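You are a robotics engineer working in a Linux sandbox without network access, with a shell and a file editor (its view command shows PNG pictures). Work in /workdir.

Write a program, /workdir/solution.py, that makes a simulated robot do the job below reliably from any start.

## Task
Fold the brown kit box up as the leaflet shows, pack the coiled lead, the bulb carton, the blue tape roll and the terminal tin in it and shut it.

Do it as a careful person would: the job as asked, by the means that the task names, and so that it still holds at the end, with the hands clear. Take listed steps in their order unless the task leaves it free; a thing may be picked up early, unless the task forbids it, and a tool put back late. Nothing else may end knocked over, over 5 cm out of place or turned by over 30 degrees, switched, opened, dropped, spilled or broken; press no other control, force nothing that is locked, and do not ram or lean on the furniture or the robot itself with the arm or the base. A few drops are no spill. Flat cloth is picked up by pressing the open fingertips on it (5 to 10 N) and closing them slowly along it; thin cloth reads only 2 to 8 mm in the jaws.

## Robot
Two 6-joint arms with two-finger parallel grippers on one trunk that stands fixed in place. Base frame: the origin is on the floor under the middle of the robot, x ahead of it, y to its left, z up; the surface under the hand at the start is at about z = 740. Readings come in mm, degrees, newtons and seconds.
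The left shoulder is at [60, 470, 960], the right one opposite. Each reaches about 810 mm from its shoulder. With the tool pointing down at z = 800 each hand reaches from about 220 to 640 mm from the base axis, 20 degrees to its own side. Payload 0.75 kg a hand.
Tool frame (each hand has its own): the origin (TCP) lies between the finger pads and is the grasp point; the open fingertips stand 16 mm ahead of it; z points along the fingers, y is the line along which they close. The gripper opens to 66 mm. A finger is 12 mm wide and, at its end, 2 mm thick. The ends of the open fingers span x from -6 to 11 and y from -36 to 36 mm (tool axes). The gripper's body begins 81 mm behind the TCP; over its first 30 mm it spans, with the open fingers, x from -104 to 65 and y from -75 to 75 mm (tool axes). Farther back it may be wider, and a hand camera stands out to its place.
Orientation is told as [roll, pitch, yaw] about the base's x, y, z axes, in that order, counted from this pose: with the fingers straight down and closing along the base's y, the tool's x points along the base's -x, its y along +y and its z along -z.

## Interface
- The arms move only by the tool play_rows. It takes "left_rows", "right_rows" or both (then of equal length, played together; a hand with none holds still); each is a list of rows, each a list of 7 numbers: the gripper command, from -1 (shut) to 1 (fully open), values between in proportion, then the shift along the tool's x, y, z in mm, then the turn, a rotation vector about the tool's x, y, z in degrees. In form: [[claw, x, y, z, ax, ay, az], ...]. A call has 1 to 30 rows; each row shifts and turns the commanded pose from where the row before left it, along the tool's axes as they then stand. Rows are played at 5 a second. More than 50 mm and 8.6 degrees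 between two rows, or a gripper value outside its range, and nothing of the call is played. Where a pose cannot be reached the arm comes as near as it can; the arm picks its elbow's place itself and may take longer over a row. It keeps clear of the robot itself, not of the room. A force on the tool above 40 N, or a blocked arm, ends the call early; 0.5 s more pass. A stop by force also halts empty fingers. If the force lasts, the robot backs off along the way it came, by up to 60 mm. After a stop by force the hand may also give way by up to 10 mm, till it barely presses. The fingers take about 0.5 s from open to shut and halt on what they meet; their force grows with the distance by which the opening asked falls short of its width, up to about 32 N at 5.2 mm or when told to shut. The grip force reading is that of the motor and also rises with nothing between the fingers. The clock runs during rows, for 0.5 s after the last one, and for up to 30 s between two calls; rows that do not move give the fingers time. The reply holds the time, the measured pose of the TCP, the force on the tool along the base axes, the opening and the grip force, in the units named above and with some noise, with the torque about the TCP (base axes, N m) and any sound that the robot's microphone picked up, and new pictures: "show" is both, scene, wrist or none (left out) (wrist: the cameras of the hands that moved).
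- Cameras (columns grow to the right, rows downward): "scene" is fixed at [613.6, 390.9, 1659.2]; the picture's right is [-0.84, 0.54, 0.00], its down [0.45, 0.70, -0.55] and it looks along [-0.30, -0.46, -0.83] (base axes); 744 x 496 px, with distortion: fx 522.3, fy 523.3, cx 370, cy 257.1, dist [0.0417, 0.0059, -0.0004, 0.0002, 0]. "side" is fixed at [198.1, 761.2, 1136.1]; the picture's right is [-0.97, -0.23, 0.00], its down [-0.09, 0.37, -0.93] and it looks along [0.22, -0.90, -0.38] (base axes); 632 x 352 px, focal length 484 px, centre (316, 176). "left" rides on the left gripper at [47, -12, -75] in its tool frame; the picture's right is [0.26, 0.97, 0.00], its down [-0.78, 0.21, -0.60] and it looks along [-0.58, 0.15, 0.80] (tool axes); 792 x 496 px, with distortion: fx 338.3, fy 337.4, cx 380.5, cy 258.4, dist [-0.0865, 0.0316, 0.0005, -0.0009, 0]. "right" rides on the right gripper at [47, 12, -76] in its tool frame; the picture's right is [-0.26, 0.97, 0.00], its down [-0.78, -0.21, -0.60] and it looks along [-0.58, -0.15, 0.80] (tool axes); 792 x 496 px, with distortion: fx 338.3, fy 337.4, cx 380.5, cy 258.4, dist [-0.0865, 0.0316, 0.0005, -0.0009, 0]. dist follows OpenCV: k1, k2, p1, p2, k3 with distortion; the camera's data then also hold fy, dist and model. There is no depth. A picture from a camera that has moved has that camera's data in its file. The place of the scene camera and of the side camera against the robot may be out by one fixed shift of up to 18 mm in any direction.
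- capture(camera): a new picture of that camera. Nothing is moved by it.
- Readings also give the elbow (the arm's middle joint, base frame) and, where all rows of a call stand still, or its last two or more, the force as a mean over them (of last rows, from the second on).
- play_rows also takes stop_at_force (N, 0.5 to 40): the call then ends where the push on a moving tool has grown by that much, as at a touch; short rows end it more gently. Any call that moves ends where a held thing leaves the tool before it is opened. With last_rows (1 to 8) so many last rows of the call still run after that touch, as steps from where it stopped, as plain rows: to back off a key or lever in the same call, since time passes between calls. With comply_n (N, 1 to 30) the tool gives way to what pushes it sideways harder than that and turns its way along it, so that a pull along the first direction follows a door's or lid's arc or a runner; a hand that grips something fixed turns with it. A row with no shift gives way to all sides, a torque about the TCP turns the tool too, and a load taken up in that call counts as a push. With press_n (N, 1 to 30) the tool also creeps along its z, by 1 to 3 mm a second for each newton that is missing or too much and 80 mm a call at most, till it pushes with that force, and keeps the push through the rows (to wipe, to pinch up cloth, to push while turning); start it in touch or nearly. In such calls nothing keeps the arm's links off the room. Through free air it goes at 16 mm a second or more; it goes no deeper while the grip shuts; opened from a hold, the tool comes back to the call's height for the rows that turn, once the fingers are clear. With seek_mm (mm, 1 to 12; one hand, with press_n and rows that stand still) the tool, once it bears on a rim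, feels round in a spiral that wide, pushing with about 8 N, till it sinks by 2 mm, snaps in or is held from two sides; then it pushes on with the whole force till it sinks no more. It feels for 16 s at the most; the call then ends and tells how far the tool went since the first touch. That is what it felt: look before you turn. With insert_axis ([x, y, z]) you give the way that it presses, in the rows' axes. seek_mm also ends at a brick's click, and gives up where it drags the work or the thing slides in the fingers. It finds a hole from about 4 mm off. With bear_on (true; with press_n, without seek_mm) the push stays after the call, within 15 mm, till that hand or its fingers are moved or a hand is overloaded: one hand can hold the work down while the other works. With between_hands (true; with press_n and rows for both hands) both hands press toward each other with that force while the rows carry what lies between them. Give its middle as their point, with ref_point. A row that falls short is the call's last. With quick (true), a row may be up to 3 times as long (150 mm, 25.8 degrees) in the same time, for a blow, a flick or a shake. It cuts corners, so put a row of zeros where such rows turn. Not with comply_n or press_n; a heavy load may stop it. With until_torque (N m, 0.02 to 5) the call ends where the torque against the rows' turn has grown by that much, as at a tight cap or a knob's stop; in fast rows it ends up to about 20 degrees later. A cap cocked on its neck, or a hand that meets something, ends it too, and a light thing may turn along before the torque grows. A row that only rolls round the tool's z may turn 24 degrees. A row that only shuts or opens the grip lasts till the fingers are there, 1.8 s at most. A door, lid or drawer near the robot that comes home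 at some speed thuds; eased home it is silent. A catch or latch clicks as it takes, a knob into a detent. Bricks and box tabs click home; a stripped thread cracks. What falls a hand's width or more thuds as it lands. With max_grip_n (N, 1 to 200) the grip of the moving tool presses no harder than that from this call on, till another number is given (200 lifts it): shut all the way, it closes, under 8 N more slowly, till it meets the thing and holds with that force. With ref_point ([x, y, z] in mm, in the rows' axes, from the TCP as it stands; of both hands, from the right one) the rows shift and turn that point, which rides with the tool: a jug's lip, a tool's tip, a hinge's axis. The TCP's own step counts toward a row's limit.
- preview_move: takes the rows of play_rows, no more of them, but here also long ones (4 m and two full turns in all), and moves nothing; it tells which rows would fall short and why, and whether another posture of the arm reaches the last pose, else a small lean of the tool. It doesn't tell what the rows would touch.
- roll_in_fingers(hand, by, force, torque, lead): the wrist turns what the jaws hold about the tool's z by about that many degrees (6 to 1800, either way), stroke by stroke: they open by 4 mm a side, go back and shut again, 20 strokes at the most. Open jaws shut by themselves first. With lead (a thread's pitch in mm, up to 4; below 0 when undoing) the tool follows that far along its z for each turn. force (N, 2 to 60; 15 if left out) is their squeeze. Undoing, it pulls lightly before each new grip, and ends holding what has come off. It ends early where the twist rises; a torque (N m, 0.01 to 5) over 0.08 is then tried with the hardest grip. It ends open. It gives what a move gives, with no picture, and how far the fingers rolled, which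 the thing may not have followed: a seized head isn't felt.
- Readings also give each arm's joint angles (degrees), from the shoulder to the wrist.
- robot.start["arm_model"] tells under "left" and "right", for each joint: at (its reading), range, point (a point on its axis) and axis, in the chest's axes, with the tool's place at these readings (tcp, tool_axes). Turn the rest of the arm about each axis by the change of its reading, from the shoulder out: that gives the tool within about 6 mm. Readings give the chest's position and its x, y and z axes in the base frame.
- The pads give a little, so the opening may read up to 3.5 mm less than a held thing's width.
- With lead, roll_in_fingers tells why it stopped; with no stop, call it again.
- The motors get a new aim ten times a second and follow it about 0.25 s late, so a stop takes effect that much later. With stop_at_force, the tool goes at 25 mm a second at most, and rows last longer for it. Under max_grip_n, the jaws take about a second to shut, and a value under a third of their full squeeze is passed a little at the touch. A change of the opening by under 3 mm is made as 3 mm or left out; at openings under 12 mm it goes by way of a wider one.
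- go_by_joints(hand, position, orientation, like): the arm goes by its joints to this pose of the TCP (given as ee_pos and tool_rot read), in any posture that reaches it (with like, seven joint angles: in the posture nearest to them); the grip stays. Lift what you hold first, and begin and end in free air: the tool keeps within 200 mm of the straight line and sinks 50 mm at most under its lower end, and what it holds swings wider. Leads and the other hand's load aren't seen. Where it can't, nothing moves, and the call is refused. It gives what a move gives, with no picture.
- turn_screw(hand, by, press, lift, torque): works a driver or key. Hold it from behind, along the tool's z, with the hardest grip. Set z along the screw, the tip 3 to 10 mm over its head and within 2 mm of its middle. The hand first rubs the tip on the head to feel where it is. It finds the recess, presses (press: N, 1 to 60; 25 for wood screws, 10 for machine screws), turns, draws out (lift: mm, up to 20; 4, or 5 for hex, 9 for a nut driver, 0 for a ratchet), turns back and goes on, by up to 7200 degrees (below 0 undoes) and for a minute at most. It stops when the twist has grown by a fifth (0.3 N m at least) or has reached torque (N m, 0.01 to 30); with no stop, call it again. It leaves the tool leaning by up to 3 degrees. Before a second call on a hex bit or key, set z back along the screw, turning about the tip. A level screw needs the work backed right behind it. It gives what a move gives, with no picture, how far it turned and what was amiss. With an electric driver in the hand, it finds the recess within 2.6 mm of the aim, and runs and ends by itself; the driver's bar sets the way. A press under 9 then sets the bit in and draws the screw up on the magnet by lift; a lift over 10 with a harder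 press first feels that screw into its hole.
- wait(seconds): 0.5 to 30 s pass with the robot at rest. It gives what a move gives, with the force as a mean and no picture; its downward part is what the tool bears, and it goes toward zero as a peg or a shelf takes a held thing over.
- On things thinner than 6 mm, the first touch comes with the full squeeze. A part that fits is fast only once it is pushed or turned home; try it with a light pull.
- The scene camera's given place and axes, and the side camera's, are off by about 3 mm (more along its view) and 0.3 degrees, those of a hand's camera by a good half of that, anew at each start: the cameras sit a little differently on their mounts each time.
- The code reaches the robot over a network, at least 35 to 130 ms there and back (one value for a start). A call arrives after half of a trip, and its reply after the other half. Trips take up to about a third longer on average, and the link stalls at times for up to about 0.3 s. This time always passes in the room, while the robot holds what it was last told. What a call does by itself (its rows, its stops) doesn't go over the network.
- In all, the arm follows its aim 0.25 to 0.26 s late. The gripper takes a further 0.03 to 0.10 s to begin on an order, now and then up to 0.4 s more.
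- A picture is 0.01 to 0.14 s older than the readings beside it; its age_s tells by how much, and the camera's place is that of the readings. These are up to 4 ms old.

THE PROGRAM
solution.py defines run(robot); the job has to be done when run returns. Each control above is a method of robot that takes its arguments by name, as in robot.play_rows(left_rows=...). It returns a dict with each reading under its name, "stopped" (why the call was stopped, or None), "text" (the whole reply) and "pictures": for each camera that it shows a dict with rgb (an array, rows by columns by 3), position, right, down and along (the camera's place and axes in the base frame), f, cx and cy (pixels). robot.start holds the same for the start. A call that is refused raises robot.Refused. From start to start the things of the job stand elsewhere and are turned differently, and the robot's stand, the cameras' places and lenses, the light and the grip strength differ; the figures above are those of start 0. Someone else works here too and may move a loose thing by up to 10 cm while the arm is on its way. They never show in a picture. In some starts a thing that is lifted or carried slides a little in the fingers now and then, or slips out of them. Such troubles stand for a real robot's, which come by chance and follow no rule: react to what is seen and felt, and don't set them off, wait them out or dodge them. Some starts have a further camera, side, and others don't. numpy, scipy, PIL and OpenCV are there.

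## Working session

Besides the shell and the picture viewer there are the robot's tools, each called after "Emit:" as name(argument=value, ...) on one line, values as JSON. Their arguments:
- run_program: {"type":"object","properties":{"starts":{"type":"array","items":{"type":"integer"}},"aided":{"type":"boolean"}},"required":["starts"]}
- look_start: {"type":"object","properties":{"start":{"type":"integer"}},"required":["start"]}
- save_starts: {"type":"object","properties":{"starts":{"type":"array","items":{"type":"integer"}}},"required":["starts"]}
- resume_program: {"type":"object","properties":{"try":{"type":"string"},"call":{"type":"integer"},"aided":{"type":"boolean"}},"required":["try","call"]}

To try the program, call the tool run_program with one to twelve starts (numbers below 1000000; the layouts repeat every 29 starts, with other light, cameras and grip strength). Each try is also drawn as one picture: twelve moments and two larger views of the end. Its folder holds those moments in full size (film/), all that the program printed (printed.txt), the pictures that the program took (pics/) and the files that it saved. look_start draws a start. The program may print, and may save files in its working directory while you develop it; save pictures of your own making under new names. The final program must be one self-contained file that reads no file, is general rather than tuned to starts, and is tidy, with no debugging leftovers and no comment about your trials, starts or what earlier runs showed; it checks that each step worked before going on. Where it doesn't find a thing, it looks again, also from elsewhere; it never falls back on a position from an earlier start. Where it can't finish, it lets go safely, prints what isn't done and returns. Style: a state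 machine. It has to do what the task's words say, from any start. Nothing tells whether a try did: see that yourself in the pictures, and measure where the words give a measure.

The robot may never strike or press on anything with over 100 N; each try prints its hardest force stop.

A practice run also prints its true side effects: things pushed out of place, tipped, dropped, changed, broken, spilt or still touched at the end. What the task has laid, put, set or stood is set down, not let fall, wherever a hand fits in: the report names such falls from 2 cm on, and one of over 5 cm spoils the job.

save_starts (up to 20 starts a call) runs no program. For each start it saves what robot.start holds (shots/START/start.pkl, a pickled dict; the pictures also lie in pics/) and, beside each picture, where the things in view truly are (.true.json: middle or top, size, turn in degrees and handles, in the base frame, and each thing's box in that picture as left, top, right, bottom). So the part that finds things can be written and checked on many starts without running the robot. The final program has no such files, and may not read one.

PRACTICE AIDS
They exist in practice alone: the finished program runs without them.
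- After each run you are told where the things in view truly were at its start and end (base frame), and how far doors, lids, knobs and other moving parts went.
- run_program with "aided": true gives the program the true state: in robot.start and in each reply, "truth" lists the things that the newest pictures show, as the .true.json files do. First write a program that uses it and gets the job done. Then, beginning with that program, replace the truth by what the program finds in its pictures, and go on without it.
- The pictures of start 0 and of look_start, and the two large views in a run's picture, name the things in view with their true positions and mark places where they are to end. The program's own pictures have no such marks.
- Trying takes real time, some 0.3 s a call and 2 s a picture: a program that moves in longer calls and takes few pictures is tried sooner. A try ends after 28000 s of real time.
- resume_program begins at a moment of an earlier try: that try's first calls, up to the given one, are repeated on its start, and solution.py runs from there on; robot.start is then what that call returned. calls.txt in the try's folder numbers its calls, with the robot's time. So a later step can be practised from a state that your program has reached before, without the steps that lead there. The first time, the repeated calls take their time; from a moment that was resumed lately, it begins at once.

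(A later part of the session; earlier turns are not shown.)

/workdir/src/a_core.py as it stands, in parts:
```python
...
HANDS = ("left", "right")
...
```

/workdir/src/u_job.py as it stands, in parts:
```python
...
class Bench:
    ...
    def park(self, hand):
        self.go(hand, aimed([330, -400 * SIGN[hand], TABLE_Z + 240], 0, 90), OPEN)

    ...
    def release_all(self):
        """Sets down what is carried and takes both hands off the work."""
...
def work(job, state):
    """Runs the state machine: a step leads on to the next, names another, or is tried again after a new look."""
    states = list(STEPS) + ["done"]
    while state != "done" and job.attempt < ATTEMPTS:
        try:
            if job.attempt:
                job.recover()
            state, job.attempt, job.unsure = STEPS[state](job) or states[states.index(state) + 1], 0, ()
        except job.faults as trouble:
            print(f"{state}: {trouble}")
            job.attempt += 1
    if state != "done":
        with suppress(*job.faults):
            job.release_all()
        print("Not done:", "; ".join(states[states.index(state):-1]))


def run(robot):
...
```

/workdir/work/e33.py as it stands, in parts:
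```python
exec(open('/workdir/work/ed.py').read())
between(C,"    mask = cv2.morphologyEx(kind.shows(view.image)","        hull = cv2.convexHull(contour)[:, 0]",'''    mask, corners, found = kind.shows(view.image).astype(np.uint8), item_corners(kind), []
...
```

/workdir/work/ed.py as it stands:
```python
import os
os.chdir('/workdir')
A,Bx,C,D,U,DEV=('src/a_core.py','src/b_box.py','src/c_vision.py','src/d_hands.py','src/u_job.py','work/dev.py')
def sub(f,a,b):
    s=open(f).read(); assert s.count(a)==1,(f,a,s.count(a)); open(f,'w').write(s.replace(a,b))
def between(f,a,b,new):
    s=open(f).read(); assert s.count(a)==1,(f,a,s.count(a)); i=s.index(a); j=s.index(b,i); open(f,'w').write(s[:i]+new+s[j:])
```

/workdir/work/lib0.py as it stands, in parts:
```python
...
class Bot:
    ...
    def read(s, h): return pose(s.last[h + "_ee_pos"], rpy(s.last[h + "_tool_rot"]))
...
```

```bash
cd /workdir; (EDGE=290 CLEAR=0 python3 work/dry.py 14 16 9) 2>&1 | tail -20; cat work/build.py; cat work/sum.sh; cat work/tr.sh; cat src/z*.py work/dev*.py 2>/dev/null | head -150
```

```text
start 14
END 378 1106s  lead [ 110.1 -225.5] carton [ 129.9 -341.1] roll [  17.9 -272.7] tin [-180.2  304.7]
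start 16
END 378 1100s  lead [ -22.8 -272.6] carton [ -62.1 -351. ] roll [-133.3 -244.7] tin [ 47.6 436.2]
start 9
END 378 1106s  lead [ 166.8 -373.8] carton [-172.  -309.4] roll [  63.5 -389.2] tin [ -3.4 408.4]
"""build.py final | build.py 'PYTHON SETTINGS' [runs/NNN/ck_name.pkl]"""
import sys,glob,base64,pickle
src=''.join(open(f).read() for f in sorted(glob.glob('/workdir/src/[a-y]_*.py')))
if sys.argv[1]!='final':
    st='';call=0
    if len(sys.argv)>2:
        raw=open(sys.argv[2],'rb').read(); st=base64.b64encode(raw).decode(); d=pickle.loads(raw); call=d['call']
        print('resume',sys.argv[2].split('/')[-2],'call',call,d['state'])
    src+=f'\nSTATE={st!r}\nCALL0={call}\n'+open('/workdir/work/dev.py').read()+'\n'+sys.argv[1]+'\n'
compile(src,'solution.py','exec')
open('/workdir/solution.py','w').write(src)
#!/bin/bash
# sum.sh N : compact summary of the last N runs
for d in $(ls -d /workdir/runs/* | tail -${1:-1}); do echo "== $d"; python3 - $d/dev.txt <<'P'
import sys,re
step=''
for l in open(sys.argv[1]):
    l=l.rstrip()
    if l.startswith('['): step=l.split(']')[0]+']'; continue
    if l.startswith('   look'):
        m=re.search(r'moved \[(.*?)\]',l); e=re.search(r'err \[(.*?)\]',l); t=re.findall(r"'(\d+)/([\d.]+)'",l)
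        mv=[abs(float(x)) for x in m.group(1).split()]; er=[abs(float(x)) for x in e.group(1).split()] if e else [0,0,0]
        if len(t)==1 and max(er[:2])<9 and er[2]<1.6 and (max(mv[:2])<14 or step[1:3]=='04') and int(t[0][0])>70 and float(t[0][1])<0.045: continue
    if l.startswith('   item'):
        v=[[float(x) for x in g.split()] for g in re.findall(r'\[(.*?)\]',l)]
        if len(v)==4 and max(abs(a-b) for a,b in zip(v[0]+v[2],v[1]+v[3]))<10: continue
    if 'stops so far' in l: continue
    print(step,l.strip()[:210])
P
grep -v "^$" $d/printed.txt | tail -1 | cut -c1-150; done
#!/bin/bash
# tr.sh RUNDIR FROM TO : condensed trace
awk "/^\[$2/,/^(\[$3|END)/" /workdir/runs/$1/trace.txt | grep -v "${4:-settle}\|views_from\|recover" | sed "${5:-s/S[fn]=[0-9?]* //g; s/E[fn][FB]=[0-9?]* //g; s/front=[0-9?]* //; s/top=[0-9?]* //; s/inner=[0-9?]* //; s/W[fn]=[0-9?]* *//g;} s/tilt 0//" | awk '/^ *true/{printf " %s",$0; next} {printf "\n%s",$0}' | sed 's/  */ /g' | cut -c1-190


# ================================================================ DEV
import pickle, os, base64, time, sys, traceback
np.set_printoptions(precision=1, suppress=True, linewidth=200)
_LOG, _TRACE = open("dev.txt", "w"), open("trace.txt", "w")
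def trace(*a): print(*a, file=_TRACE, flush=True)
def log(*a): print(*a, file=_LOG, flush=True); trace(*a)
KEYS = {"left side": ("side", -1), "right side": ("side", 1), "left front ear": ("ear", -1, -1), "right front ear": ("ear", 1, -1), "left back ear": ("ear", -1, 1), "right back ear": ("ear", 1, 1),
        "front wall": "front", "wall top": "top", "inner wall": "inner", "back wall": "back", "lid": "lid", "lid flap": "flap", "left lid wing": ("wing", -1), "right lid wing": ("wing", 1)}
def abbr(k): return k if isinstance(k, str) else k[0][0].upper() + "fn"[k[1] > 0] + ("" if len(k) < 3 else "FB"[k[2] > 0])
DRY, JOB, SPY, TAG, SNAP = False, None, None, "", set()
def mirrored_now(): return JOB is not None and isinstance(JOB.rig.robot, Mirror)
def callers(skip=("f", "follow", "_send", "_carry", "_rec", "send", "move", "<lambda>", "<genexpr>", "<listcomp>", "play_rows", "work", "run", "wrapped", "_picture", "capture", "callers", "_look")):
    out, f = [], sys._getframe()
    while f and f.f_code.co_name != "work":
        if f.f_code.co_name not in skip: out.append(f.f_code.co_name)
        f = f.f_back
    return out[::-1]
class Spy:
    def __init__(s, robot):
        s.robot, s.start, s.n, s.th, s.t = robot, robot.start, CALL0, {}, 0
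        s.Refused = robot.Refused
        s.see(robot.start)
    def see(s, r):
        s.t = r.get("time_s", s.t)
        for t in r.get("truth", []): s.th[t["name"]] = dict(t, n=s.n)
    def __getattr__(s, k):
        def f(**kw):
            r = getattr(s.robot, k)(**kw); s.n += 1; s.see(r)
            for line in r.get("text", "").split("\n"):
                if line and not line.startswith(("time_s", "left_", "right_", "chest", "capture", "picture", "truth", "stopped", "taken", "right joints", "left joints")): log("   TEXT", s.n, line[:150])
            if r.get("stopped"): log("   STOPPED", s.n, r["stopped"])
            return r
        return f
def true_pose(name):
    t = SPY.th.get(name)
    if t is None: return None
    m = mirrored_now()
    return pose([t["centre"][0], t["centre"][1] * (-1 if m else 1), TABLE_Z], rz(180 - t["yaw"] if m else t["yaw"]))
def true_angles(fresh=0):
    out = {}
    for n, k in KEYS.items():
        t = SPY.th.get("brown kit box " + n)
        if t and t["n"] >= fresh: out[(k[0], -k[1], *k[2:]) if mirrored_now() and not isinstance(k, str) else k] = t["now"]
    return out
def xyy(T): return vec(T[0, 3], T[1, 3], yaw_of(T))
def say_angles(fresh):
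    new = true_angles(fresh)
    return " ".join(f"{abbr(k)}={a:.0f}" + "?" * (k not in new) for k, a in true_angles().items() if abs(a) > 2.5)
def _picture(rig, c, _p=Rig.picture):
    v = _p(rig, c); os.makedirs("v", exist_ok=True)
    f = f"v/{SPY.n:04d}_{'-'.join(callers()[:2])}_{c}".replace(" ", "_")
    if not DRY:
        cv2.imwrite(f + ".jpg", (np.clip(v.image * 160, 0, 255)).astype(np.uint8)[:, :, ::-1], [1, 97, cv2.IMWRITE_JPEG_SAMPLING_FACTOR, cv2.IMWRITE_JPEG_SAMPLING_FACTOR_444])
        pickle.dump(dict({k: x for k, x in v.__dict__.items() if k != "image"}, box=JOB.box, angles=dict(JOB.angles), true_box=true_pose("brown kit box"), true_angles=true_angles(),
                         items={n: true_pose(n) for n in ITEMS}), open(f + ".pkl", "wb"))
    return v
Rig.picture = _picture
def _send(rig, rows, _s=Rig.send, **o):
    try: _s(rig, rows, **o)
    finally:
        Bx = inv(JOB.box) if JOB.box is not None else np.eye(4); c = callers()
        trace(f"  {SPY.n} {'.'.join(c)}", *[f"| {'FB'[h == B]} {(Bx @ rig.arm[h].at)[:3, 3]} m{Bx[:3, :3] @ rig.arm[h].miss} w{rig.arm[h].width:.1f}" for h in rows])
    if SNAP & set(c) and "settle" not in c and "look" not in c and not DRY:
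        os.makedirs("v", exist_ok=True); n = SPY.n
        for h in [h for h in rows if h in SNAP] or rows:
            cv2.imwrite(f"v/{n:04d}_snap-{c[-1]}_{h}.jpg", rig.robot.capture(camera=h)["pictures"][h]["rgb"][:, :, ::-1])
        T = true_pose("brown kit box"); trace("      true", xyy(inv(JOB.box) @ T) if T is not None else "", "tilt", SPY.th.get("brown kit box", {}).get("tilt"), say_angles(n + 1))
Rig.send = _send
def _look(self, *unsure, _l=Bench.look, **kw):
    n = SPY.n
    if DRY:
        list(self.views_from([(h, self.lookout(h)) for h in ((B,) if self.handle is not None else kw.get("hands", HANDS))])); return
    before = self.box
    try: _l(self, *unsure, **kw)
    finally:
        T = true_pose("brown kit box")
        log(f"   look {SPY.n}: moved {xyy(inv(before) @ self.box)}", f"err {xyy(inv(T) @ self.box)}" if T is not None else "", *[f"{abbr(k)}~{self.angles.get(k, 0):.0f}" for k in unsure], LAST, "|", say_angles(n + 1))
        LAST.clear()
Bench.look = _look
LAST = []
def track_box(*a, _t=track_box):
    r = _t(*a); _t.n = r[2]; return r
def disagreement(*a, _d=disagreement, _t=track_box.__kwdefaults__["_t"]):
    r = _d(*a); LAST.append(f"{_t.n}/{r:.3f}"); return r
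def calibrate(*a, _c=calibrate):
    r = _c(*a); T = true_pose("brown kit box"); log("   cal", r[2], xyy(inv(T) @ r[1]) if T is not None else "", *[r[0][h][1] for h in HANDS]); return r
def _carry(self, name, *a, _c=Bench.carry_item):
    before = xyy(self.items[name]); T = true_pose(name)
    _c(self, name, *a); T2 = true_pose(name)
    log("   item", name, before[:2], "true", xyy(T)[:2] if T is not None else "", "->", xyy(self.items[name])[:2], "true", xyy(T2)[:2] if T2 is not None else "")
Bench.carry_item = _carry
def wrap_step(state, step):
    def wrapped(job):
        if state == STOP: raise SystemExit
        name = f"{list(STEPS).index(state):02d}" + (f"_{job.attempt}" if job.attempt else "")
        pickle.dump(dict(call=SPY.n, state=state, mirror=mirrored_now(), clicks=job.rig.clicks, truth=SPY.th, arms={h: dict(a.__dict__) for h, a in job.arm.items()},
                         data={k: v for k, v in job.__dict__.items() if k not in ("rig", "arm", "views", "faults")}), open(f"ck_{name}.pkl", "wb"))
        log(f"[{name} @{SPY.n} {SPY.t:.0f}s] {state}")
        try: return step(job)
        except Trouble as e:
            log("   TROUBLE", SPY.n, e, [f.name for f in traceback.extract_tb(e.__traceback__)][1:-1])
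            if HALT or DRY: raise SystemExit
            raise
    return wrapped
STOP, HALT = None, False
def _rec(self, _r=Bench.recover):
    try: _r(self)
    except Trouble as e: log("   TROUBLE in recover", SPY.n, e); raise
Bench.recover = _rec
def _survey(self, _s=Job.survey_table):
    _s(self); log("   edge", xyy(self.edge), *[f"{n.split()[-1]} {(xyy(T) - xyy(true_pose(n)))[:2]}" for n, T in self.items.items() if true_pose(n) is not None], len(self.spots))
STEPS["survey the table"] = _survey
def begin(robot):
    global JOB, SPY
    SPY = Spy(robot); JOB = job = Job(SPY)
    if not STATE: return job, list(STEPS)[0]
    st = pickle.loads(base64.b64decode(STATE))
    if st["mirror"]: job.rig.mirror()
    for h, a in job.arm.items(): a.__dict__.update(st["arms"][h])
    job.__dict__.update(st["data"]); job.rig.clicks = st["clicks"]; SPY.th = {**st["truth"], **SPY.th}
    return job, st["state"]
def run(robot):
    job, state = begin(robot)
    for k in STEPS: STEPS[k] = wrap_step(k, STEPS[k])
    try: work(job, state); log("END", SPY.n, f"{SPY.t:.0f}s", say_angles(SPY.n - 3), *[f"{n.split()[-1]} {xyy(inv(true_pose('brown kit box')) @ true_pose(n))[:2]}" for n in ITEMS if true_pose(n) is not None])
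    except SystemExit: pass
```

```bash
cd /workdir; cat > work/e34.py <<'E'
exec(open('/workdir/work/ed.py').read())
sub(U,'''            job.release_all()
        print("Not done:"''','''            job.release_all()
            for hand in HANDS:
                job.park(hand)
        print("Not done:"''')
E
python3 work/e34.py; python3 work/build.py 'SNAP={"shut"}'
```

```text
(no output)
```

Emit:
run_program(starts=[70,72,73,74,76,78,79,80,81,84,86,87], aided=true)

```text
start 70: the program ran to its end; ended at 1248 s after 621 calls; force stops 0; side effects: none; picture: runs/055_start70/film.png
truly, at the start (base frame, mm): brown kit box middle [450.0, -6.0, 741.0], turned 175.0 degrees; coiled lead middle [327.0, 243.0, 750.0], turned 127.0 degrees; brown kit box inside top [450.0, -7.0, 742.0], turned 175.0 degrees; bulb carton middle [474.0, 239.0, 754.0], turned -19.0 degrees; blue tape roll middle [606.0, 195.0, 749.0], turned 130.0 degrees; terminal tin middle [328.0, -427.0, 750.0], turned -106.0 degrees; brown kit box right back ear middle [328.0, -107.0, 741.0], turned to 0.0 degrees (shut 90.0, open 0.0); brown kit box right lid wing middle [329.0, -220.0, 741.0], turned to 0.0 degrees (shut 90.0, open 0.0); brown kit box back wall middle [440.0, -117.0, 741.0], turned to -0.0 degrees (shut 90.0, open 0.0); brown kit box lid middle [431.0, -225.0, 741.0], turned to 0.0 degrees (shut 90.0, open 0.0); brown kit box right side middle [338.0, 4.0, 741.0], turned to -0.0 degrees (shut 90.0, open 0.0); brown kit box inner wall middle [464.0, 163.0, 741.0], turned to -0.0 degrees (shut 90.0, open 0.0); brown kit box wall top middle [462.0, 135.0, 741.0], turned to -0.0 degrees (shut 90.0, open 0.0); brown kit box right front ear middle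 [347.0, 115.0, 741.0], turned to -0.0 degrees (shut 90.0, open 0.0); brown kit box front wall middle [459.0, 106.0, 741.0], turned to -0.0 degrees (shut 90.0, open 0.0); brown kit box lid flap middle [423.0, -327.0, 741.0], turned to 0.0 degrees (shut 90.0, open 0.0)
truly, at the end (base frame, mm): brown kit box middle [384.0, 8.0, 741.0], turned -178.0 degrees; coiled lead middle [413.0, 43.0, 753.0], turned 79.0 degrees; brown kit box inside top [384.0, 7.0, 742.0], turned -178.0 degrees; bulb carton middle [344.0, 36.0, 756.0], turned -88.0 degrees; blue tape roll middle [418.0, -26.0, 752.0], turned -110.0 degrees; terminal tin middle [351.0, -32.0, 753.0], turned 157.0 degrees; brown kit box wall top middle [381.0, 91.0, 794.0], turned to 85.3 degrees (shut 90.0, open 0.0); brown kit box lid flap middle [381.0, 84.0, 773.0], turned to 86.6 degrees (shut 90.0, open 0.0); brown kit box front wall middle [381.0, 94.0, 768.0], turned to 89.5 degrees (shut 90.0, open 0.0); brown kit box inner wall middle [381.0, 88.0, 768.0], turned to 95.1 degrees (shut 90.0, open 0.0); brown kit box right front ear middle [324.0, 89.0, 768.0], turned to 89.6 degrees (shut 90.0, open 0.0); brown kit box left front ear middle [438.0, 93.0, 767.0], turned to 89.6 degrees (shut 90.0, open 0.0); brown kit box lid middle [384.0, 2.0, 794.0], turned to 92.0 degrees (shut 90.0, open 0.0); brown kit box back wall middle [386.0, -78.0, 768.0], turned to 87.6 degrees (shut 90.0, open 0.0); brown kit box right back ear middle [329.0, -77.0, 768.0], turned to 89.5 degrees (shut 90.0, open 0.0); brown kit box right lid wing middle [301.0, 3.0, 774.0], turned to 90.1 degrees (shut 90.0, open 0.0)
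truly, parts that move: brown kit box right back ear turns from 90 (shut) to 0 (open) degrees: 0 at the start, -28.8 to 143 on the way, 89.5 at the end; brown kit box right lid wing turns from 90 (shut) to 0 (open) degrees: 0 at the start, 0 to 151.6 on the way, 90.1 at the end; brown kit box back wall turns from 90 (shut) to 0 (open) degrees: -0 at the start, -1.3 to 89.7 on the way, 87.6 at the end; brown kit box lid turns from 90 (shut) to 0 (open) degrees: 0 at the start, -1.3 to 92 on the way, 92 at the end; brown kit box right side turns from 90 (shut) to 0 (open) degrees: -0 at the start, -10.7 to 148.5 on the way, 89.5 at the end; brown kit box inner wall turns from 90 (shut) to 0 (open) degrees: -0 at the start, -3.8 to 108.7 on the way, 95.1 at the end; brown kit box wall top turns from 90 (shut) to 0 (open) degrees: -0 at the start, -0.3 to 87 on the way, 85.3 at the end; brown kit box right front ear turns from 90 (shut) to 0 (open) degrees: -0 at the start, -28.9 to 139.8 on the way, 89.6 at the end

start 72: the program ran to its end; ended at 1236 s after 629 calls; force stops 0; side effects: none; picture: runs/055_start72/film.png
truly, at the start (base frame, mm): brown kit box middle [448.0, -132.0, 741.0], turned 159.0 degrees; coiled lead middle [426.0, 118.0, 750.0], turned 132.0 degrees; brown kit box inside top [448.0, -133.0, 742.0], turned 159.0 degrees; bulb carton middle [449.0, 233.0, 754.0], turned -30.0 degrees; blue tape roll middle [529.0, 129.0, 749.0], turned -43.0 degrees; terminal tin middle [507.0, -480.0, 750.0], turned -83.0 degrees; brown kit box back wall middle [408.0, -236.0, 741.0], turned to -0.0 degrees (shut 90.0, open 0.0); brown kit box right back ear middle [303.0, -195.0, 741.0], turned to 0.0 degrees (shut 90.0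, open 0.0); brown kit box right side middle [343.0, -91.0, 741.0], turned to -0.0 degrees (shut 90.0, open 0.0); brown kit box lid middle [369.0, -336.0, 741.0], turned to -0.0 degrees (shut 90.0, open 0.0); brown kit box right lid wing middle [272.0, -302.0, 741.0], turned to 0.0 degrees (shut 90.0, open 0.0); brown kit box left back ear middle [513.0, -276.0, 741.0], turned to 0.0 degrees (shut 90.0, open 0.0); brown kit box left side middle [553.0, -172.0, 741.0], turned to -0.0 degrees (shut 90.0, open 0.0); brown kit box right front ear middle [384.0, 13.0, 741.0], turned to -0.0 degrees (shut 90.0, open 0.0); brown kit box left lid wing middle [463.0, -377.0, 741.0], turned to 0.0 degrees (shut 90.0, open 0.0); brown kit box front wall middle [489.0, -27.0, 741.0], turned to -0.0 degrees (shut 90.0, open 0.0)
truly, at the end (base frame, mm): brown kit box middle [389.0, -3.0, 741.0], turned -179.0 degrees; coiled lead middle [418.0, 27.0, 753.0], turned 89.0 degrees; brown kit box inside top [389.0, -4.0, 742.0], turned -179.0 degrees; blue tape roll middle [421.0, -40.0, 752.0], turned 85.0 degrees; terminal tin middle [360.0, -41.0, 753.0], turned -171.0 degrees; brown kit box wall top middle [388.0, 80.0, 794.0], turned to 88.6 degrees (shut 90.0, open 0.0); brown kit box lid flap middle [388.0, 73.0, 780.0], turned to 89.7 degrees (shut 90.0, open 0.0); brown kit box front wall middle [388.0, 83.0, 768.0], turned to 89.5 degrees (shut 90.0, open 0.0); brown kit box inner wall middle [388.0, 77.0, 768.0], turned to 90.6 degrees (shut 90.0, open 0.0); brown kit box right front ear middle [331.0, 79.0, 768.0], turned to 89.6 degrees (shut 90.0, open 0.0); brown kit box left front ear middle [445.0, 81.0, 767.0], turned to 89.6 degrees (shut 90.0, open 0.0); brown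 kit box lid middle [389.0, -9.0, 798.0], turned to 89.6 degrees (shut 90.0, open 0.0); brown kit box back wall middle [391.0, -89.0, 768.0], turned to 87.5 degrees (shut 90.0, open 0.0); brown kit box right back ear middle [333.0, -87.0, 768.0], turned to 89.5 degrees (shut 90.0, open 0.0); brown kit box right lid wing middle [307.0, -6.0, 778.0], turned to 90.6 degrees (shut 90.0, open 0.0); brown kit box left back ear middle [448.0, -85.0, 767.0], turned to 89.5 degrees (shut 90.0, open 0.0)
truly, parts that move: brown kit box back wall turns from 90 (shut) to 0 (open) degrees: -0 at the start, -0.7 to 90.4 on the way, 87.5 at the end; brown kit box right back ear turns from 90 (shut) to 0 (open) degrees: 0 at the start, -32.5 to 143.4 on the way, 89.5 at the end; brown kit box right side turns from 90 (shut) to 0 (open) degrees: -0 at the start, -10.7 to 149.3 on the way, 89.5 at the end; brown kit box lid turns from 90 (shut) to 0 (open) degrees: -0 at the start, -0.9 to 89.6 on the way, 89.6 at the end; brown kit box right lid wing turns from 90 (shut) to 0 (open) degrees: 0 at the start, 0 to 152.3 on the way, 90.6 at the end; brown kit box left back ear turns from 90 (shut) to 0 (open) degrees: 0 at the start, -72.2 to 147 on the way, 89.5 at the end; brown kit box left side turns from 90 (shut) to 0 (open) degrees: -0 at the start, -0 to 159.9 on the way, 89.9 at the end; brown kit box right front ear turns from 90 (shut) to 0 (open) degrees: -0 at the start, -32.6 to 134.1 on the way, 89.6 at the end

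start 73: the program ran to its end; ended at 1219 s after 615 calls; force stops 0; side effects: none; picture: runs/055_start73/film.png
truly, at the start (base frame, mm): brown kit box middle [383.0, -11.0, 741.0], turned 169.0 degrees; coiled lead middle [551.0, 376.0, 750.0], turned 84.0 degrees; brown kit box inside top [383.0, -13.0, 742.0], turned 169.0 degrees; bulb carton middle [313.0, 242.0, 754.0], turned 90.0 degrees; blue tape roll middle [596.0, 213.0, 749.0], turned 92.0 degrees; terminal tin middle [476.0, -437.0, 750.0], turned 94.0 degrees; brown kit box inner wall middle [415.0, 156.0, 741.0], turned to -0.0 degrees (shut 90.0, open 0.0); brown kit box wall top middle [409.0, 127.0, 741.0], turned to -0.0 degrees (shut 90.0, open 0.0); brown kit box front wall middle [404.0, 99.0, 741.0], turned to -0.0 degrees (shut 90.0, open 0.0); brown kit box right front ear middle [294.0, 120.0, 741.0], turned to -0.0 degrees (shut 90.0, open 0.0); brown kit box left front ear middle [514.0, 78.0, 741.0], turned to -0.0 degrees (shut 90.0, open 0.0); brown kit box right back ear middle [252.0, -100.0, 741.0], turned to 0.0 degrees (shut 90.0, open 0.0); brown kit box right side middle [273.0, 10.0, 741.0], turned to -0.0 degrees (shut 90.0, open 0.0); brown kit box back wall middle [362.0, -121.0, 741.0], turned to -0.0 degrees (shut 90.0, open 0.0); brown kit box right lid wing middle [241.0, -211.0, 741.0], turned to 0.0 degrees (shut 90.0, open 0.0); brown kit box lid middle [342.0, -227.0, 741.0], turned to 0.0 degrees (shut 90.0, open 0.0)
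truly, at the end (base frame, mm): brown kit box middle [377.0, 2.0, 741.0], turned -180.0 degrees; coiled lead middle [407.0, 28.0, 753.0], turned 6.0 degrees; brown kit box inside top [377.0, 1.0, 742.0], turned -180.0 degrees; bulb carton middle [337.0, 36.0, 756.0], turned 91.0 degrees; blue tape roll middle [407.0, -32.0, 752.0], turned 27.0 degrees; terminal tin middle [346.0, -39.0, 753.0], turned -1.0 degrees; brown kit box wall top middle [376.0, 85.0, 794.0], turned to 93.8 degrees (shut 90.0, open 0.0); brown kit box front wall middle [376.0, 88.0, 768.0], turned to 89.5 degrees (shut 90.0, open 0.0); brown kit box right front ear middle [319.0, 84.0, 768.0], turned to 89.6 degrees (shut 90.0, open 0.0); brown kit box inner wall middle [376.0, 82.0, 767.0], turned to 86.6 degrees (shut 90.0, open 0.0); brown kit box lid flap middle [376.0, 78.0, 769.0], turned to 85.2 degrees (shut 90.0, open 0.0); brown kit box left front ear middle [433.0, 85.0, 767.0], turned to 89.6 degrees (shut 90.0, open 0.0); brown kit box lid middle [377.0, -4.0, 792.0], turned to 93.3 degrees (shut 90.0, open 0.0); brown kit box back wall middle [378.0, -85.0, 768.0], turned to 87.7 degrees (shut 90.0, open 0.0); brown kit box right back ear middle [320.0, -81.0, 767.0], turned to 89.5 degrees (shut 90.0, open 0.0); brown kit box right lid wing middle [295.0, -2.0, 772.0], turned to 89.3 degrees (shut 90.0, open 0.0)
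truly, parts that move: brown kit box inner wall turns from 90 (shut) to 0 (open) degrees: -0 at the start, -3.5 to 107.6 on the way, 86.6 at the end; brown kit box wall top turns from 90 (shut) to 0 (open) degrees: -0 at the start, -0.2 to 100.1 on the way, 93.8 at the end; brown kit box front wall turns from 90 (shut) to 0 (open) degrees: -0 at the start, -1.5 to 90.5 on the way, 89.5 at the end; brown kit box right front ear turns from 90 (shut) to 0 (open) degrees: -0 at the start, -39.2 to 140.4 on the way, 89.6 at the end; brown kit box left front ear turns from 90 (shut) to 0 (open) degrees: -0 at the start, -68.9 to 138.6 on the way, 89.6 at the end; brown kit box right back ear turns from 90 (shut) to 0 (open) degrees: 0 at the start, -39.1 to 143.4 on the way, 89.5 at the end; brown kit box right side turns from 90 (shut) to 0 (open) degrees: -0 at the start, -12 to 150.8 on the way, 89.8 at the end; brown kit box back wall turns from 90 (shut) to 0 (open) degrees: -0 at the start, -1.5 to 89.6 on the way, 87.7 at the end

start 74: the program ran to its end; ended at 590 s after 304 calls; force stops 0; side effects: kit box right back ear is still touched; picture: runs/055_start74/film.png
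truly, at the start (base frame, mm): brown kit box middle [448.0, -6.0, 741.0], turned -179.0 degrees; coiled lead middle [466.0, 266.0, 750.0], turned 85.0 degrees; brown kit box inside top [448.0, -8.0, 742.0], turned -179.0 degrees; bulb carton middle [504.0, 346.0, 754.0], turned -127.0 degrees; blue tape roll middle [578.0, 240.0, 749.0], turned -103.0 degrees; terminal tin middle [408.0, -443.0, 750.0], turned 11.0 degrees; brown kit box right back ear middle [337.0, -119.0, 741.0], turned to 0.0 degrees (shut 90.0, open 0.0); brown kit box back wall middle [449.0, -118.0, 741.0], turned to -0.0 degrees (shut 90.0, open 0.0); brown kit box right lid wing middle [348.0, -230.0, 741.0], turned to 0.0 degrees (shut 90.0, open 0.0); brown kit box lid middle [450.0, -226.0, 741.0], turned to 0.0 degrees (shut 90.0, open 0.0); brown kit box right side middle [336.0, -7.0, 741.0], turned to -0.0 degrees (shut 90.0, open 0.0); brown kit box left back ear middle [562.0, -116.0, 741.0], turned to 0.0 degrees (shut 90.0, open 0.0); brown kit box right front ear middle [335.0, 105.0, 741.0], turned to -0.0 degrees (shut 90.0, open 0.0); brown kit box left lid wing middle [553.0, -228.0, 741.0], turned to 0.0 degrees (shut 90.0, open 0.0); brown kit box lid flap middle [451.0, -329.0, 741.0], turned to 0.0 degrees (shut 90.0, open 0.0); brown kit box left side middle [561.0, -5.0, 741.0], turned to -0.0 degrees (shut 90.0, open 0.0)
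truly, at the end (base frame, mm): brown kit box middle [333.0, -14.0, 742.0], turned 132.0 degrees; coiled lead middle [433.0, 396.0, 750.0], turned 101.0 degrees; brown kit box inside top [332.0, -15.0, 743.0], turned 132.0 degrees; bulb carton middle [504.0, 346.0, 754.0], turned -127.0 degrees; blue tape roll middle [593.0, 338.0, 749.0], turned -99.0 degrees; terminal tin middle [405.0, -482.0, 750.0], turned 4.0 degrees; brown kit box left lid wing middle [237.0, -240.0, 741.0], turned to 1.1 degrees (shut 90.0, open 0.0); brown kit box left back ear middle [325.0, -165.0, 766.0], turned to -32.2 degrees (shut 90.0, open 0.0); brown kit box right front ear middle [355.0, 128.0, 767.0], turned to -7.2 degrees (shut 90.0, open 0.0); brown kit box lid middle [171.0, -162.0, 740.0], turned to -0.6 degrees (shut 90.0, open 0.0); brown kit box lid flap middle [94.0, -231.0, 738.0], turned to 0.1 degrees (shut 90.0, open 0.0); brown kit box left side middle [394.0, -82.0, 769.0], turned to 78.7 degrees (shut 90.0, open 0.0); brown kit box inner wall middle [457.0, 99.0, 752.0], turned to -1.1 degrees (shut 90.0, open 0.0); brown kit box back wall middle [250.0, -90.0, 742.0], turned to -0.6 degrees (shut 90.0, open 0.0); brown kit box wall top middle [437.0, 81.0, 743.0], turned to 18.6 degrees (shut 90.0, open 0.0); brown kit box right side middle [275.0, 50.0, 768.0], turned to 89.4 degrees (shut 90.0, open 0.0)
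truly, parts that move: brown kit box right back ear turns from 90 (shut) to 0 (open) degrees: 0 at the start, -47.7 to 12.5 on the way, 7 at the end; brown kit box back wall turns from 90 (shut) to 0 (open) degrees: -0 at the start, -0.9 to 4.9 on the way, -0.6 at the end; brown kit box right lid wing turns from 90 (shut) to 0 (open) degrees: 0 at the start, 0 to 0.1 on the way, 0.1 at the end; brown kit box lid turns from 90 (shut) to 0 (open) degrees: 0 at the start, -0.7 to 0.1 on the way, -0.6 at the end; brown kit box right side turns from 90 (shut) to 0 (open) degrees: -0 at the start, -8.7 to 152.9 on the way, 89.4 at the end; brown kit box left back ear turns from 90 (shut) to 0 (open) degrees: 0 at the start, -72.1 to 0.1 on the way, -32.2 at the end; brown kit box right front ear turns from 90 (shut) to 0 (open) degrees: -0 at the start, -47.7 to 1.8 on the way, -7.2 at the end; brown kit box left lid wing turns from 90 (shut) to 0 (open) degrees: 0 at the start, 0 to 1.2 on the way, 1.1 at the end
fold the front ears in: stopped in row 27 (left hand): the arm was blocked; the commanded pose is now the measured one
fold the front ears in: a hand fell short
fold the front ears in: a hand fell short
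fold the front ears in: a hand fell short
fold the front ears in: a hand fell short
Not done: fold the front ears in; fold the back ears in; roll the front wall in; latch the front wall; raise the far wing; raise the near wing; raise the flap; stand the wings up; pack the coiled lead; pack the bulb carton; pack the blue tape roll; pack the terminal tin; lift the lid; shut the box

start 76: the program ran to its end; ended at 628 s after 335 calls; force stops 0; side effects: none; picture: runs/055_start76/film.png
truly, at the start (base frame, mm): brown kit box middle [446.0, -155.0, 741.0], turned 12.0 degrees; coiled lead middle [467.0, 327.0, 750.0], turned 56.0 degrees; brown kit box inside top [446.0, -154.0, 742.0], turned 12.0 degrees; bulb carton middle [351.0, 255.0, 754.0], turned -172.0 degrees; blue tape roll middle [604.0, 241.0, 749.0], turned 159.0 degrees; terminal tin middle [322.0, -500.0, 750.0], turned -69.0 degrees; brown kit box left side middle [336.0, -179.0, 741.0], turned to -0.0 degrees (shut 90.0, open 0.0); brown kit box left back ear middle [313.0, -70.0, 741.0], turned to 0.0 degrees (shut 90.0, open 0.0); brown kit box back wall middle [422.0, -46.0, 741.0], turned to -0.0 degrees (shut 90.0, open 0.0); brown kit box left front ear middle [361.0, -289.0, 741.0], turned to -0.0 degrees (shut 90.0, open 0.0); brown kit box lid flap middle [377.0, 160.0, 741.0], turned to 0.0 degrees (shut 90.0, open 0.0); brown kit box left lid wing middle [298.0, 41.0, 741.0], turned to 0.0 degrees (shut 90.0, open 0.0); brown kit box lid middle [399.0, 59.0, 741.0], turned to 0.0 degrees (shut 90.0, open 0.0); brown kit box front wall middle [470.0, -265.0, 741.0], turned to -0.0 degrees (shut 90.0, open 0.0); brown kit box right lid wing middle [499.0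, 85.0, 741.0], turned to 0.0 degrees (shut 90.0, open 0.0); brown kit box wall top middle [477.0, -293.0, 741.0], turned to -0.0 degrees (shut 90.0, open 0.0)
truly, at the end (base frame, mm): brown kit box middle [343.0, 21.0, 741.0], turned 40.0 degrees; coiled lead middle [522.0, 398.0, 750.0], turned 64.0 degrees; brown kit box inside top [342.0, 22.0, 743.0], turned 40.0 degrees; bulb carton middle [351.0, 458.0, 754.0], turned -138.0 degrees; blue tape roll middle [603.0, 437.0, 749.0], turned 178.0 degrees; terminal tin middle [322.0, -500.0, 750.0], turned -69.0 degrees; brown kit box right lid wing middle [278.0, 257.0, 742.0], turned to 1.2 degrees (shut 90.0, open 0.0); brown kit box right back ear middle [347.0, 169.0, 764.0], turned to -10.2 degrees (shut 90.0, open 0.0); brown kit box lid flap middle [135.0, 267.0, 741.0], turned to 0.1 degrees (shut 90.0, open 0.0); brown kit box lid middle [201.0, 188.0, 741.0], turned to -0.1 degrees (shut 90.0, open 0.0); brown kit box left front ear middle [347.0, -123.0, 767.0], turned to -6.9 degrees (shut 90.0, open 0.0); folded blue t-shirt middle [473.0, 688.0, 769.0], turned -89.0 degrees; brown kit box back wall middle [271.0, 106.0, 741.0], turned to 0.1 degrees (shut 90.0, open 0.0); brown kit box inner wall middle [452.0, -108.0, 752.0], turned to -1.2 degrees (shut 90.0, open 0.0); brown kit box right side middle [416.0, 82.0, 766.0], turned to 71.5 degrees (shut 90.0, open 0.0); folded blue t-shirt middle [480.0, 691.0, 749.0], turned -91.0 degrees
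truly, parts that move: brown kit box left side turns from 90 (shut) to 0 (open) degrees: -0 at the start, -5.1 to 152.4 on the way, 88.2 at the end; brown kit box left back ear turns from 90 (shut) to 0 (open) degrees: 0 at the start, -46.1 to 31.8 on the way, 6.4 at the end; brown kit box back wall turns from 90 (shut) to 0 (open) degrees: -0 at the start, -0.6 to 4.7 on the way, 0.1 at the end; brown kit box left front ear turns from 90 (shut) to 0 (open) degrees: -0 at the start, -46.2 to 1.9 on the way, -6.9 at the end; brown kit box lid flap turns from 90 (shut) to 0 (open) degrees: 0 at the start, 0 to 0.1 on the way, 0.1 at the end; brown kit box left lid wing turns from 90 (shut) to 0 (open) degrees: 0 at the start, 0 to 0.2 on the way, 0.1 at the end; brown kit box lid turns from 90 (shut) to 0 (open) degrees: 0 at the start, -0.5 to 0.2 on the way, -0.1 at the end; brown kit box front wall turns from 90 (shut) to 0 (open) degrees: -0 at the start, -0.1 to 2.9 on the way, 0.6 at the end
fold the front ears in: stopped in row 28 (right hand): the arm was blocked; the commanded pose is now the measured one
fold the front ears in: a hand fell short
fold the front ears in: a hand fell short
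fold the front ears in: a hand fell short
fold the front ears in: a hand fell short
Not done: fold the front ears in; fold the back ears in; roll the front wall in; latch the front wall; raise the far wing; raise the near wing; raise the flap; stand the wings up; pack the coiled lead; pack the bulb carton; pack the blue tape roll; pack the terminal tin; lift the lid; shut the box

start 78: the program ran to its end; ended at 1362 s after 715 calls; force stops 0; side effects: none; picture: runs/055_start78/film.png
truly, at the start (base frame, mm): brown kit box middle [426.0, -36.0, 741.0], turned 143.0 degrees; coiled lead middle [514.0, 244.0, 750.0], turned -168.0 degrees; brown kit box inside top [425.0, -38.0, 742.0], turned 143.0 degrees; bulb carton middle [407.0, 293.0, 754.0], turned 169.0 degrees; blue tape roll middle [617.0, 151.0, 749.0], turned 164.0 degrees; terminal tin middle [478.0, -381.0, 750.0], turned 1.0 degrees; folded blue t-shirt middle [472.0, 738.0, 769.0], turned -89.0 degrees; folded blue t-shirt middle [479.0, 741.0, 749.0], turned -91.0 degrees; brown kit box back wall middle [358.0, -126.0, 741.0], turned to -0.0 degrees (shut 90.0, open 0.0); brown kit box right back ear middle [269.0, -57.0, 741.0], turned to 0.0 degrees (shut 90.0, open 0.0); brown kit box lid middle [293.0, -211.0, 741.0], turned to -0.0 degrees (shut 90.0, open 0.0); brown kit box right lid wing middle [209.0, -152.0, 741.0], turned to 0.0 degrees (shut 90.0, open 0.0); brown kit box left back ear middle [448.0, -193.0, 741.0], turned to 0.0 degrees (shut 90.0, open 0.0); brown kit box right side middle [336.0, 32.0, 741.0], turned to 0.0 degrees (shut 90.0, open 0.0); brown kit box left lid wing middle [373.0, -276.0, 741.0], turned to 0.0 degrees (shut 90.0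, open 0.0); brown kit box left side middle [516.0, -104.0, 741.0], turned to -0.0 degrees (shut 90.0, open 0.0)
truly, at the end (base frame, mm): brown kit box middle [376.0, 8.0, 741.0], turned -179.0 degrees; coiled lead middle [406.0, 38.0, 753.0], turned 129.0 degrees; brown kit box inside top [376.0, 6.0, 742.0], turned -179.0 degrees; bulb carton middle [337.0, 36.0, 756.0], turned 91.0 degrees; blue tape roll middle [409.0, -25.0, 752.0], turned 109.0 degrees; terminal tin middle [343.0, -30.0, 753.0], turned -100.0 degrees; brown kit box wall top middle [375.0, 91.0, 794.0], turned to 81.9 degrees (shut 90.0, open 0.0); brown kit box lid flap middle [375.0, 84.0, 775.0], turned to 88.3 degrees (shut 90.0, open 0.0); brown kit box front wall middle [375.0, 94.0, 768.0], turned to 89.5 degrees (shut 90.0, open 0.0); brown kit box right front ear middle [317.0, 90.0, 768.0], turned to 89.6 degrees (shut 90.0, open 0.0); brown kit box inner wall middle [375.0, 88.0, 769.0], turned to 97.3 degrees (shut 90.0, open 0.0); brown kit box left front ear middle [432.0, 92.0, 768.0], turned to 89.6 degrees (shut 90.0, open 0.0); brown kit box lid middle [376.0, 1.0, 795.0], turned to 91.4 degrees (shut 90.0, open 0.0); brown kit box back wall middle [377.0, -79.0, 768.0], turned to 87.6 degrees (shut 90.0, open 0.0); brown kit box right back ear middle [319.0, -76.0, 768.0], turned to 89.5 degrees (shut 90.0, open 0.0); brown kit box right lid wing middle [294.0, 4.0, 775.0], turned to 89.9 degrees (shut 90.0, open 0.0)
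truly, parts that move: brown kit box back wall turns from 90 (shut) to 0 (open) degrees: -0 at the start, -1.1 to 90.1 on the way, 87.6 at the end; brown kit box right back ear turns from 90 (shut) to 0 (open) degrees: 0 at the start, -27.8 to 139.7 on the way, 89.5 at the end; brown kit box lid turns from 90 (shut) to 0 (open) degrees: -0 at the start, -0.6 to 91.4 on the way, 91.4 at the end; brown kit box right lid wing turns from 90 (shut) to 0 (open) degrees: 0 at the start, 0 to 151.2 on the way, 89.9 at the end; brown kit box left back ear turns from 90 (shut) to 0 (open) degrees: 0 at the start, -71.2 to 150 on the way, 89.5 at the end; brown kit box right side turns from 90 (shut) to 0 (open) degrees: 0 at the start, -6.4 to 148.2 on the way, 89.2 at the end; brown kit box left lid wing turns from 90 (shut) to 0 (open) degrees: 0 at the start, 0 to 160.6 on the way, 94.7 at the end; brown kit box left side turns from 90 (shut) to 0 (open) degrees: -0 at the start, -0 to 159.5 on the way, 89.7 at the end
make room: stopped in row 5 (left hand): the held thing left the tool; the commanded pose is now the measured one

start 79: the program ran to its end; ended at 1274 s after 667 calls; force stops 0; side effects: none; picture: runs/055_start79/film.png
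truly, at the start (base frame, mm): brown kit box middle [365.0, 8.0, 741.0], turned -169.0 degrees; coiled lead middle [344.0, 283.0, 750.0], turned 60.0 degrees; brown kit box inside top [365.0, 7.0, 742.0], turned -169.0 degrees; bulb carton middle [594.0, 205.0, 754.0], turned -104.0 degrees; blue tape roll middle [495.0, 251.0, 749.0], turned -101.0 degrees; terminal tin middle [457.0, -405.0, 750.0], turned -28.0 degrees; brown kit box back wall middle [386.0, -102.0, 741.0], turned to -0.0 degrees (shut 90.0, open 0.0); brown kit box right back ear middle [276.0, -123.0, 741.0], turned to 0.0 degrees (shut 90.0, open 0.0); brown kit box lid middle [407.0, -208.0, 741.0], turned to 0.0 degrees (shut 90.0, open 0.0); brown kit box right side middle [255.0, -13.0, 741.0], turned to -0.0 degrees (shut 90.0, open 0.0); brown kit box right lid wing middle [307.0, -231.0, 741.0], turned to 0.0 degrees (shut 90.0, open 0.0); brown kit box wall top middle [338.0, 147.0, 741.0], turned to -0.0 degrees (shut 90.0, open 0.0); brown kit box inner wall middle [333.0, 175.0, 741.0], turned to -0.0 degrees (shut 90.0, open 0.0); brown kit box front wall middle [344.0, 118.0, 741.0], turned to -0.0 degrees (shut 90.0, open 0.0); brown kit box left back ear middle [497.0, -80.0, 741.0], turned to 0.0 degrees (shut 90.0, open 0.0); brown kit box right front ear middle [234.0, 97.0, 741.0], turned to -0.0 degrees (shut 90.0, open 0.0)
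truly, at the end (base frame, mm): brown kit box middle [389.0, 3.0, 741.0], turned -180.0 degrees; coiled lead middle [419.0, 35.0, 753.0], turned 5.0 degrees; brown kit box inside top [389.0, 2.0, 742.0], turned -180.0 degrees; bulb carton middle [351.0, 33.0, 756.0], turned -90.0 degrees; blue tape roll middle [422.0, -35.0, 752.0], turned 19.0 degrees; terminal tin middle [354.0, -38.0, 753.0], turned -127.0 degrees; brown kit box wall top middle [389.0, 86.0, 794.0], turned to 86.0 degrees (shut 90.0, open 0.0); brown kit box lid flap middle [389.0, 79.0, 773.0], turned to 86.9 degrees (shut 90.0, open 0.0); brown kit box front wall middle [389.0, 89.0, 768.0], turned to 89.5 degrees (shut 90.0, open 0.0); brown kit box right front ear middle [331.0, 86.0, 768.0], turned to 89.6 degrees (shut 90.0, open 0.0); brown kit box inner wall middle [389.0, 83.0, 768.0], turned to 94.2 degrees (shut 90.0, open 0.0); brown kit box left front ear middle [446.0, 86.0, 768.0], turned to 89.6 degrees (shut 90.0, open 0.0); brown kit box lid middle [389.0, -3.0, 794.0], turned to 91.9 degrees (shut 90.0, open 0.0); brown kit box back wall middle [389.0, -83.0, 768.0], turned to 87.6 degrees (shut 90.0, open 0.0); brown kit box right back ear middle [331.0, -80.0, 768.0], turned to 89.5 degrees (shut 90.0, open 0.0); brown kit box right lid wing middle [306.0, 1.0, 774.0], turned to 88.6 degrees (shut 90.0, open 0.0)
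truly, parts that move: brown kit box back wall turns from 90 (shut) to 0 (open) degrees: -0 at the start, -1.2 to 87.6 on the way, 87.6 at the end; brown kit box right back ear turns from 90 (shut) to 0 (open) degrees: 0 at the start, -40.2 to 139 on the way, 89.5 at the end; brown kit box lid turns from 90 (shut) to 0 (open) degrees: 0 at the start, -0.6 to 91.9 on the way, 91.9 at the end; brown kit box right side turns from 90 (shut) to 0 (open) degrees: -0 at the start, -11.9 to 150.9 on the way, 89.2 at the end; brown kit box right lid wing turns from 90 (shut) to 0 (open) degrees: 0 at the start, 0 to 150.6 on the way, 88.6 at the end; brown kit box wall top turns from 90 (shut) to 0 (open) degrees: -0 at the start, -0.1 to 99.8 on the way, 86 at the end; brown kit box inner wall turns from 90 (shut) to 0 (open) degrees: -0 at the start, -4 to 108.2 on the way, 94.2 at the end; brown kit box front wall turns from 90 (shut) to 0 (open) degrees: -0 at the start, -0.2 to 90.6 on the way, 89.5 at the end

start 80: the program ran to its end; ended at 1311 s after 648 calls; force stops 0; side effects: none; picture: runs/055_start80/film.png
truly, at the start (base frame, mm): brown kit box middle [466.0, -30.0, 741.0], turned 171.0 degrees; coiled lead middle [386.0, 258.0, 750.0], turned 6.0 degrees; brown kit box inside top [466.0, -32.0, 742.0], turned 171.0 degrees; bulb carton middle [474.0, 226.0, 754.0], turned -90.0 degrees; blue tape roll middle [533.0, 283.0, 749.0], turned -2.0 degrees; terminal tin middle [377.0, -528.0, 750.0], turned -81.0 degrees; brown kit box right front ear middle [373.0, 98.0, 741.0], turned to -0.0 degrees (shut 90.0, open 0.0); brown kit box right back ear middle [338.0, -123.0, 741.0], turned to 0.0 degrees (shut 90.0, open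 0.0); brown kit box inner wall middle [493.0, 137.0, 741.0], turned to -0.0 degrees (shut 90.0, open 0.0); brown kit box wall top middle [488.0, 109.0, 741.0], turned to -0.0 degrees (shut 90.0, open 0.0); brown kit box right side middle [355.0, -13.0, 741.0], turned to -0.0 degrees (shut 90.0, open 0.0); brown kit box front wall middle [484.0, 80.0, 741.0], turned to -0.0 degrees (shut 90.0, open 0.0); brown kit box back wall middle [449.0, -141.0, 741.0], turned to -0.0 degrees (shut 90.0, open 0.0); brown kit box right lid wing middle [330.0, -235.0, 741.0], turned to 0.0 degrees (shut 90.0, open 0.0); brown kit box lid middle [432.0, -247.0, 741.0], turned to 0.0 degrees (shut 90.0, open 0.0); brown kit box left front ear middle [595.0, 63.0, 741.0], turned to -0.0 degrees (shut 90.0, open 0.0)
truly, at the end (base frame, mm): brown kit box middle [387.0, 7.0, 741.0], turned -180.0 degrees; coiled lead middle [416.0, 36.0, 753.0], turned -45.0 degrees; brown kit box inside top [387.0, 5.0, 742.0], turned -180.0 degrees; bulb carton middle [348.0, 36.0, 756.0], turned -90.0 degrees; blue tape roll middle [418.0, -28.0, 752.0], turned 106.0 degrees; terminal tin middle [355.0, -30.0, 753.0], turned -160.0 degrees; brown kit box wall top middle [386.0, 90.0, 794.0], turned to 87.8 degrees (shut 90.0, open 0.0); brown kit box lid flap middle [386.0, 83.0, 779.0], turned to 88.4 degrees (shut 90.0, open 0.0); brown kit box front wall middle [386.0, 93.0, 768.0], turned to 89.5 degrees (shut 90.0, open 0.0); brown kit box right front ear middle [329.0, 89.0, 768.0], turned to 89.6 degrees (shut 90.0, open 0.0); brown kit box inner wall middle [386.0, 87.0, 768.0], turned to 92.6 degrees (shut 90.0, open 0.0); brown kit box left front ear middle [443.0, 90.0, 767.0], turned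 to 89.6 degrees (shut 90.0, open 0.0); brown kit box lid middle [387.0, 0.0, 797.0], turned to 89.9 degrees (shut 90.0, open 0.0); brown kit box back wall middle [388.0, -80.0, 768.0], turned to 87.5 degrees (shut 90.0, open 0.0); brown kit box right back ear middle [330.0, -77.0, 768.0], turned to 89.4 degrees (shut 90.0, open 0.0); brown kit box right lid wing middle [305.0, 4.0, 777.0], turned to 90.7 degrees (shut 90.0, open 0.0)
truly, parts that move: brown kit box right front ear turns from 90 (shut) to 0 (open) degrees: -0 at the start, -27.7 to 140.3 on the way, 89.6 at the end; brown kit box right back ear turns from 90 (shut) to 0 (open) degrees: 0 at the start, -27.7 to 143.5 on the way, 89.4 at the end; brown kit box inner wall turns from 90 (shut) to 0 (open) degrees: -0 at the start, -3.3 to 108.4 on the way, 92.6 at the end; brown kit box wall top turns from 90 (shut) to 0 (open) degrees: -0 at the start, -0.5 to 99.5 on the way, 87.8 at the end; brown kit box right side turns from 90 (shut) to 0 (open) degrees: -0 at the start, -7.2 to 148.1 on the way, 89.3 at the end; brown kit box front wall turns from 90 (shut) to 0 (open) degrees: -0 at the start, -1.1 to 90.6 on the way, 89.5 at the end; brown kit box back wall turns from 90 (shut) to 0 (open) degrees: -0 at the start, -1.6 to 90.2 on the way, 87.5 at the end; brown kit box right lid wing turns from 90 (shut) to 0 (open) degrees: 0 at the start, 0 to 152.4 on the way, 90.7 at the end
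make room: the coiled lead has been moved

start 81: the program ran to its end; ended at 1265 s after 656 calls; force stops 0; side effects: none; picture: runs/055_start81/film.png
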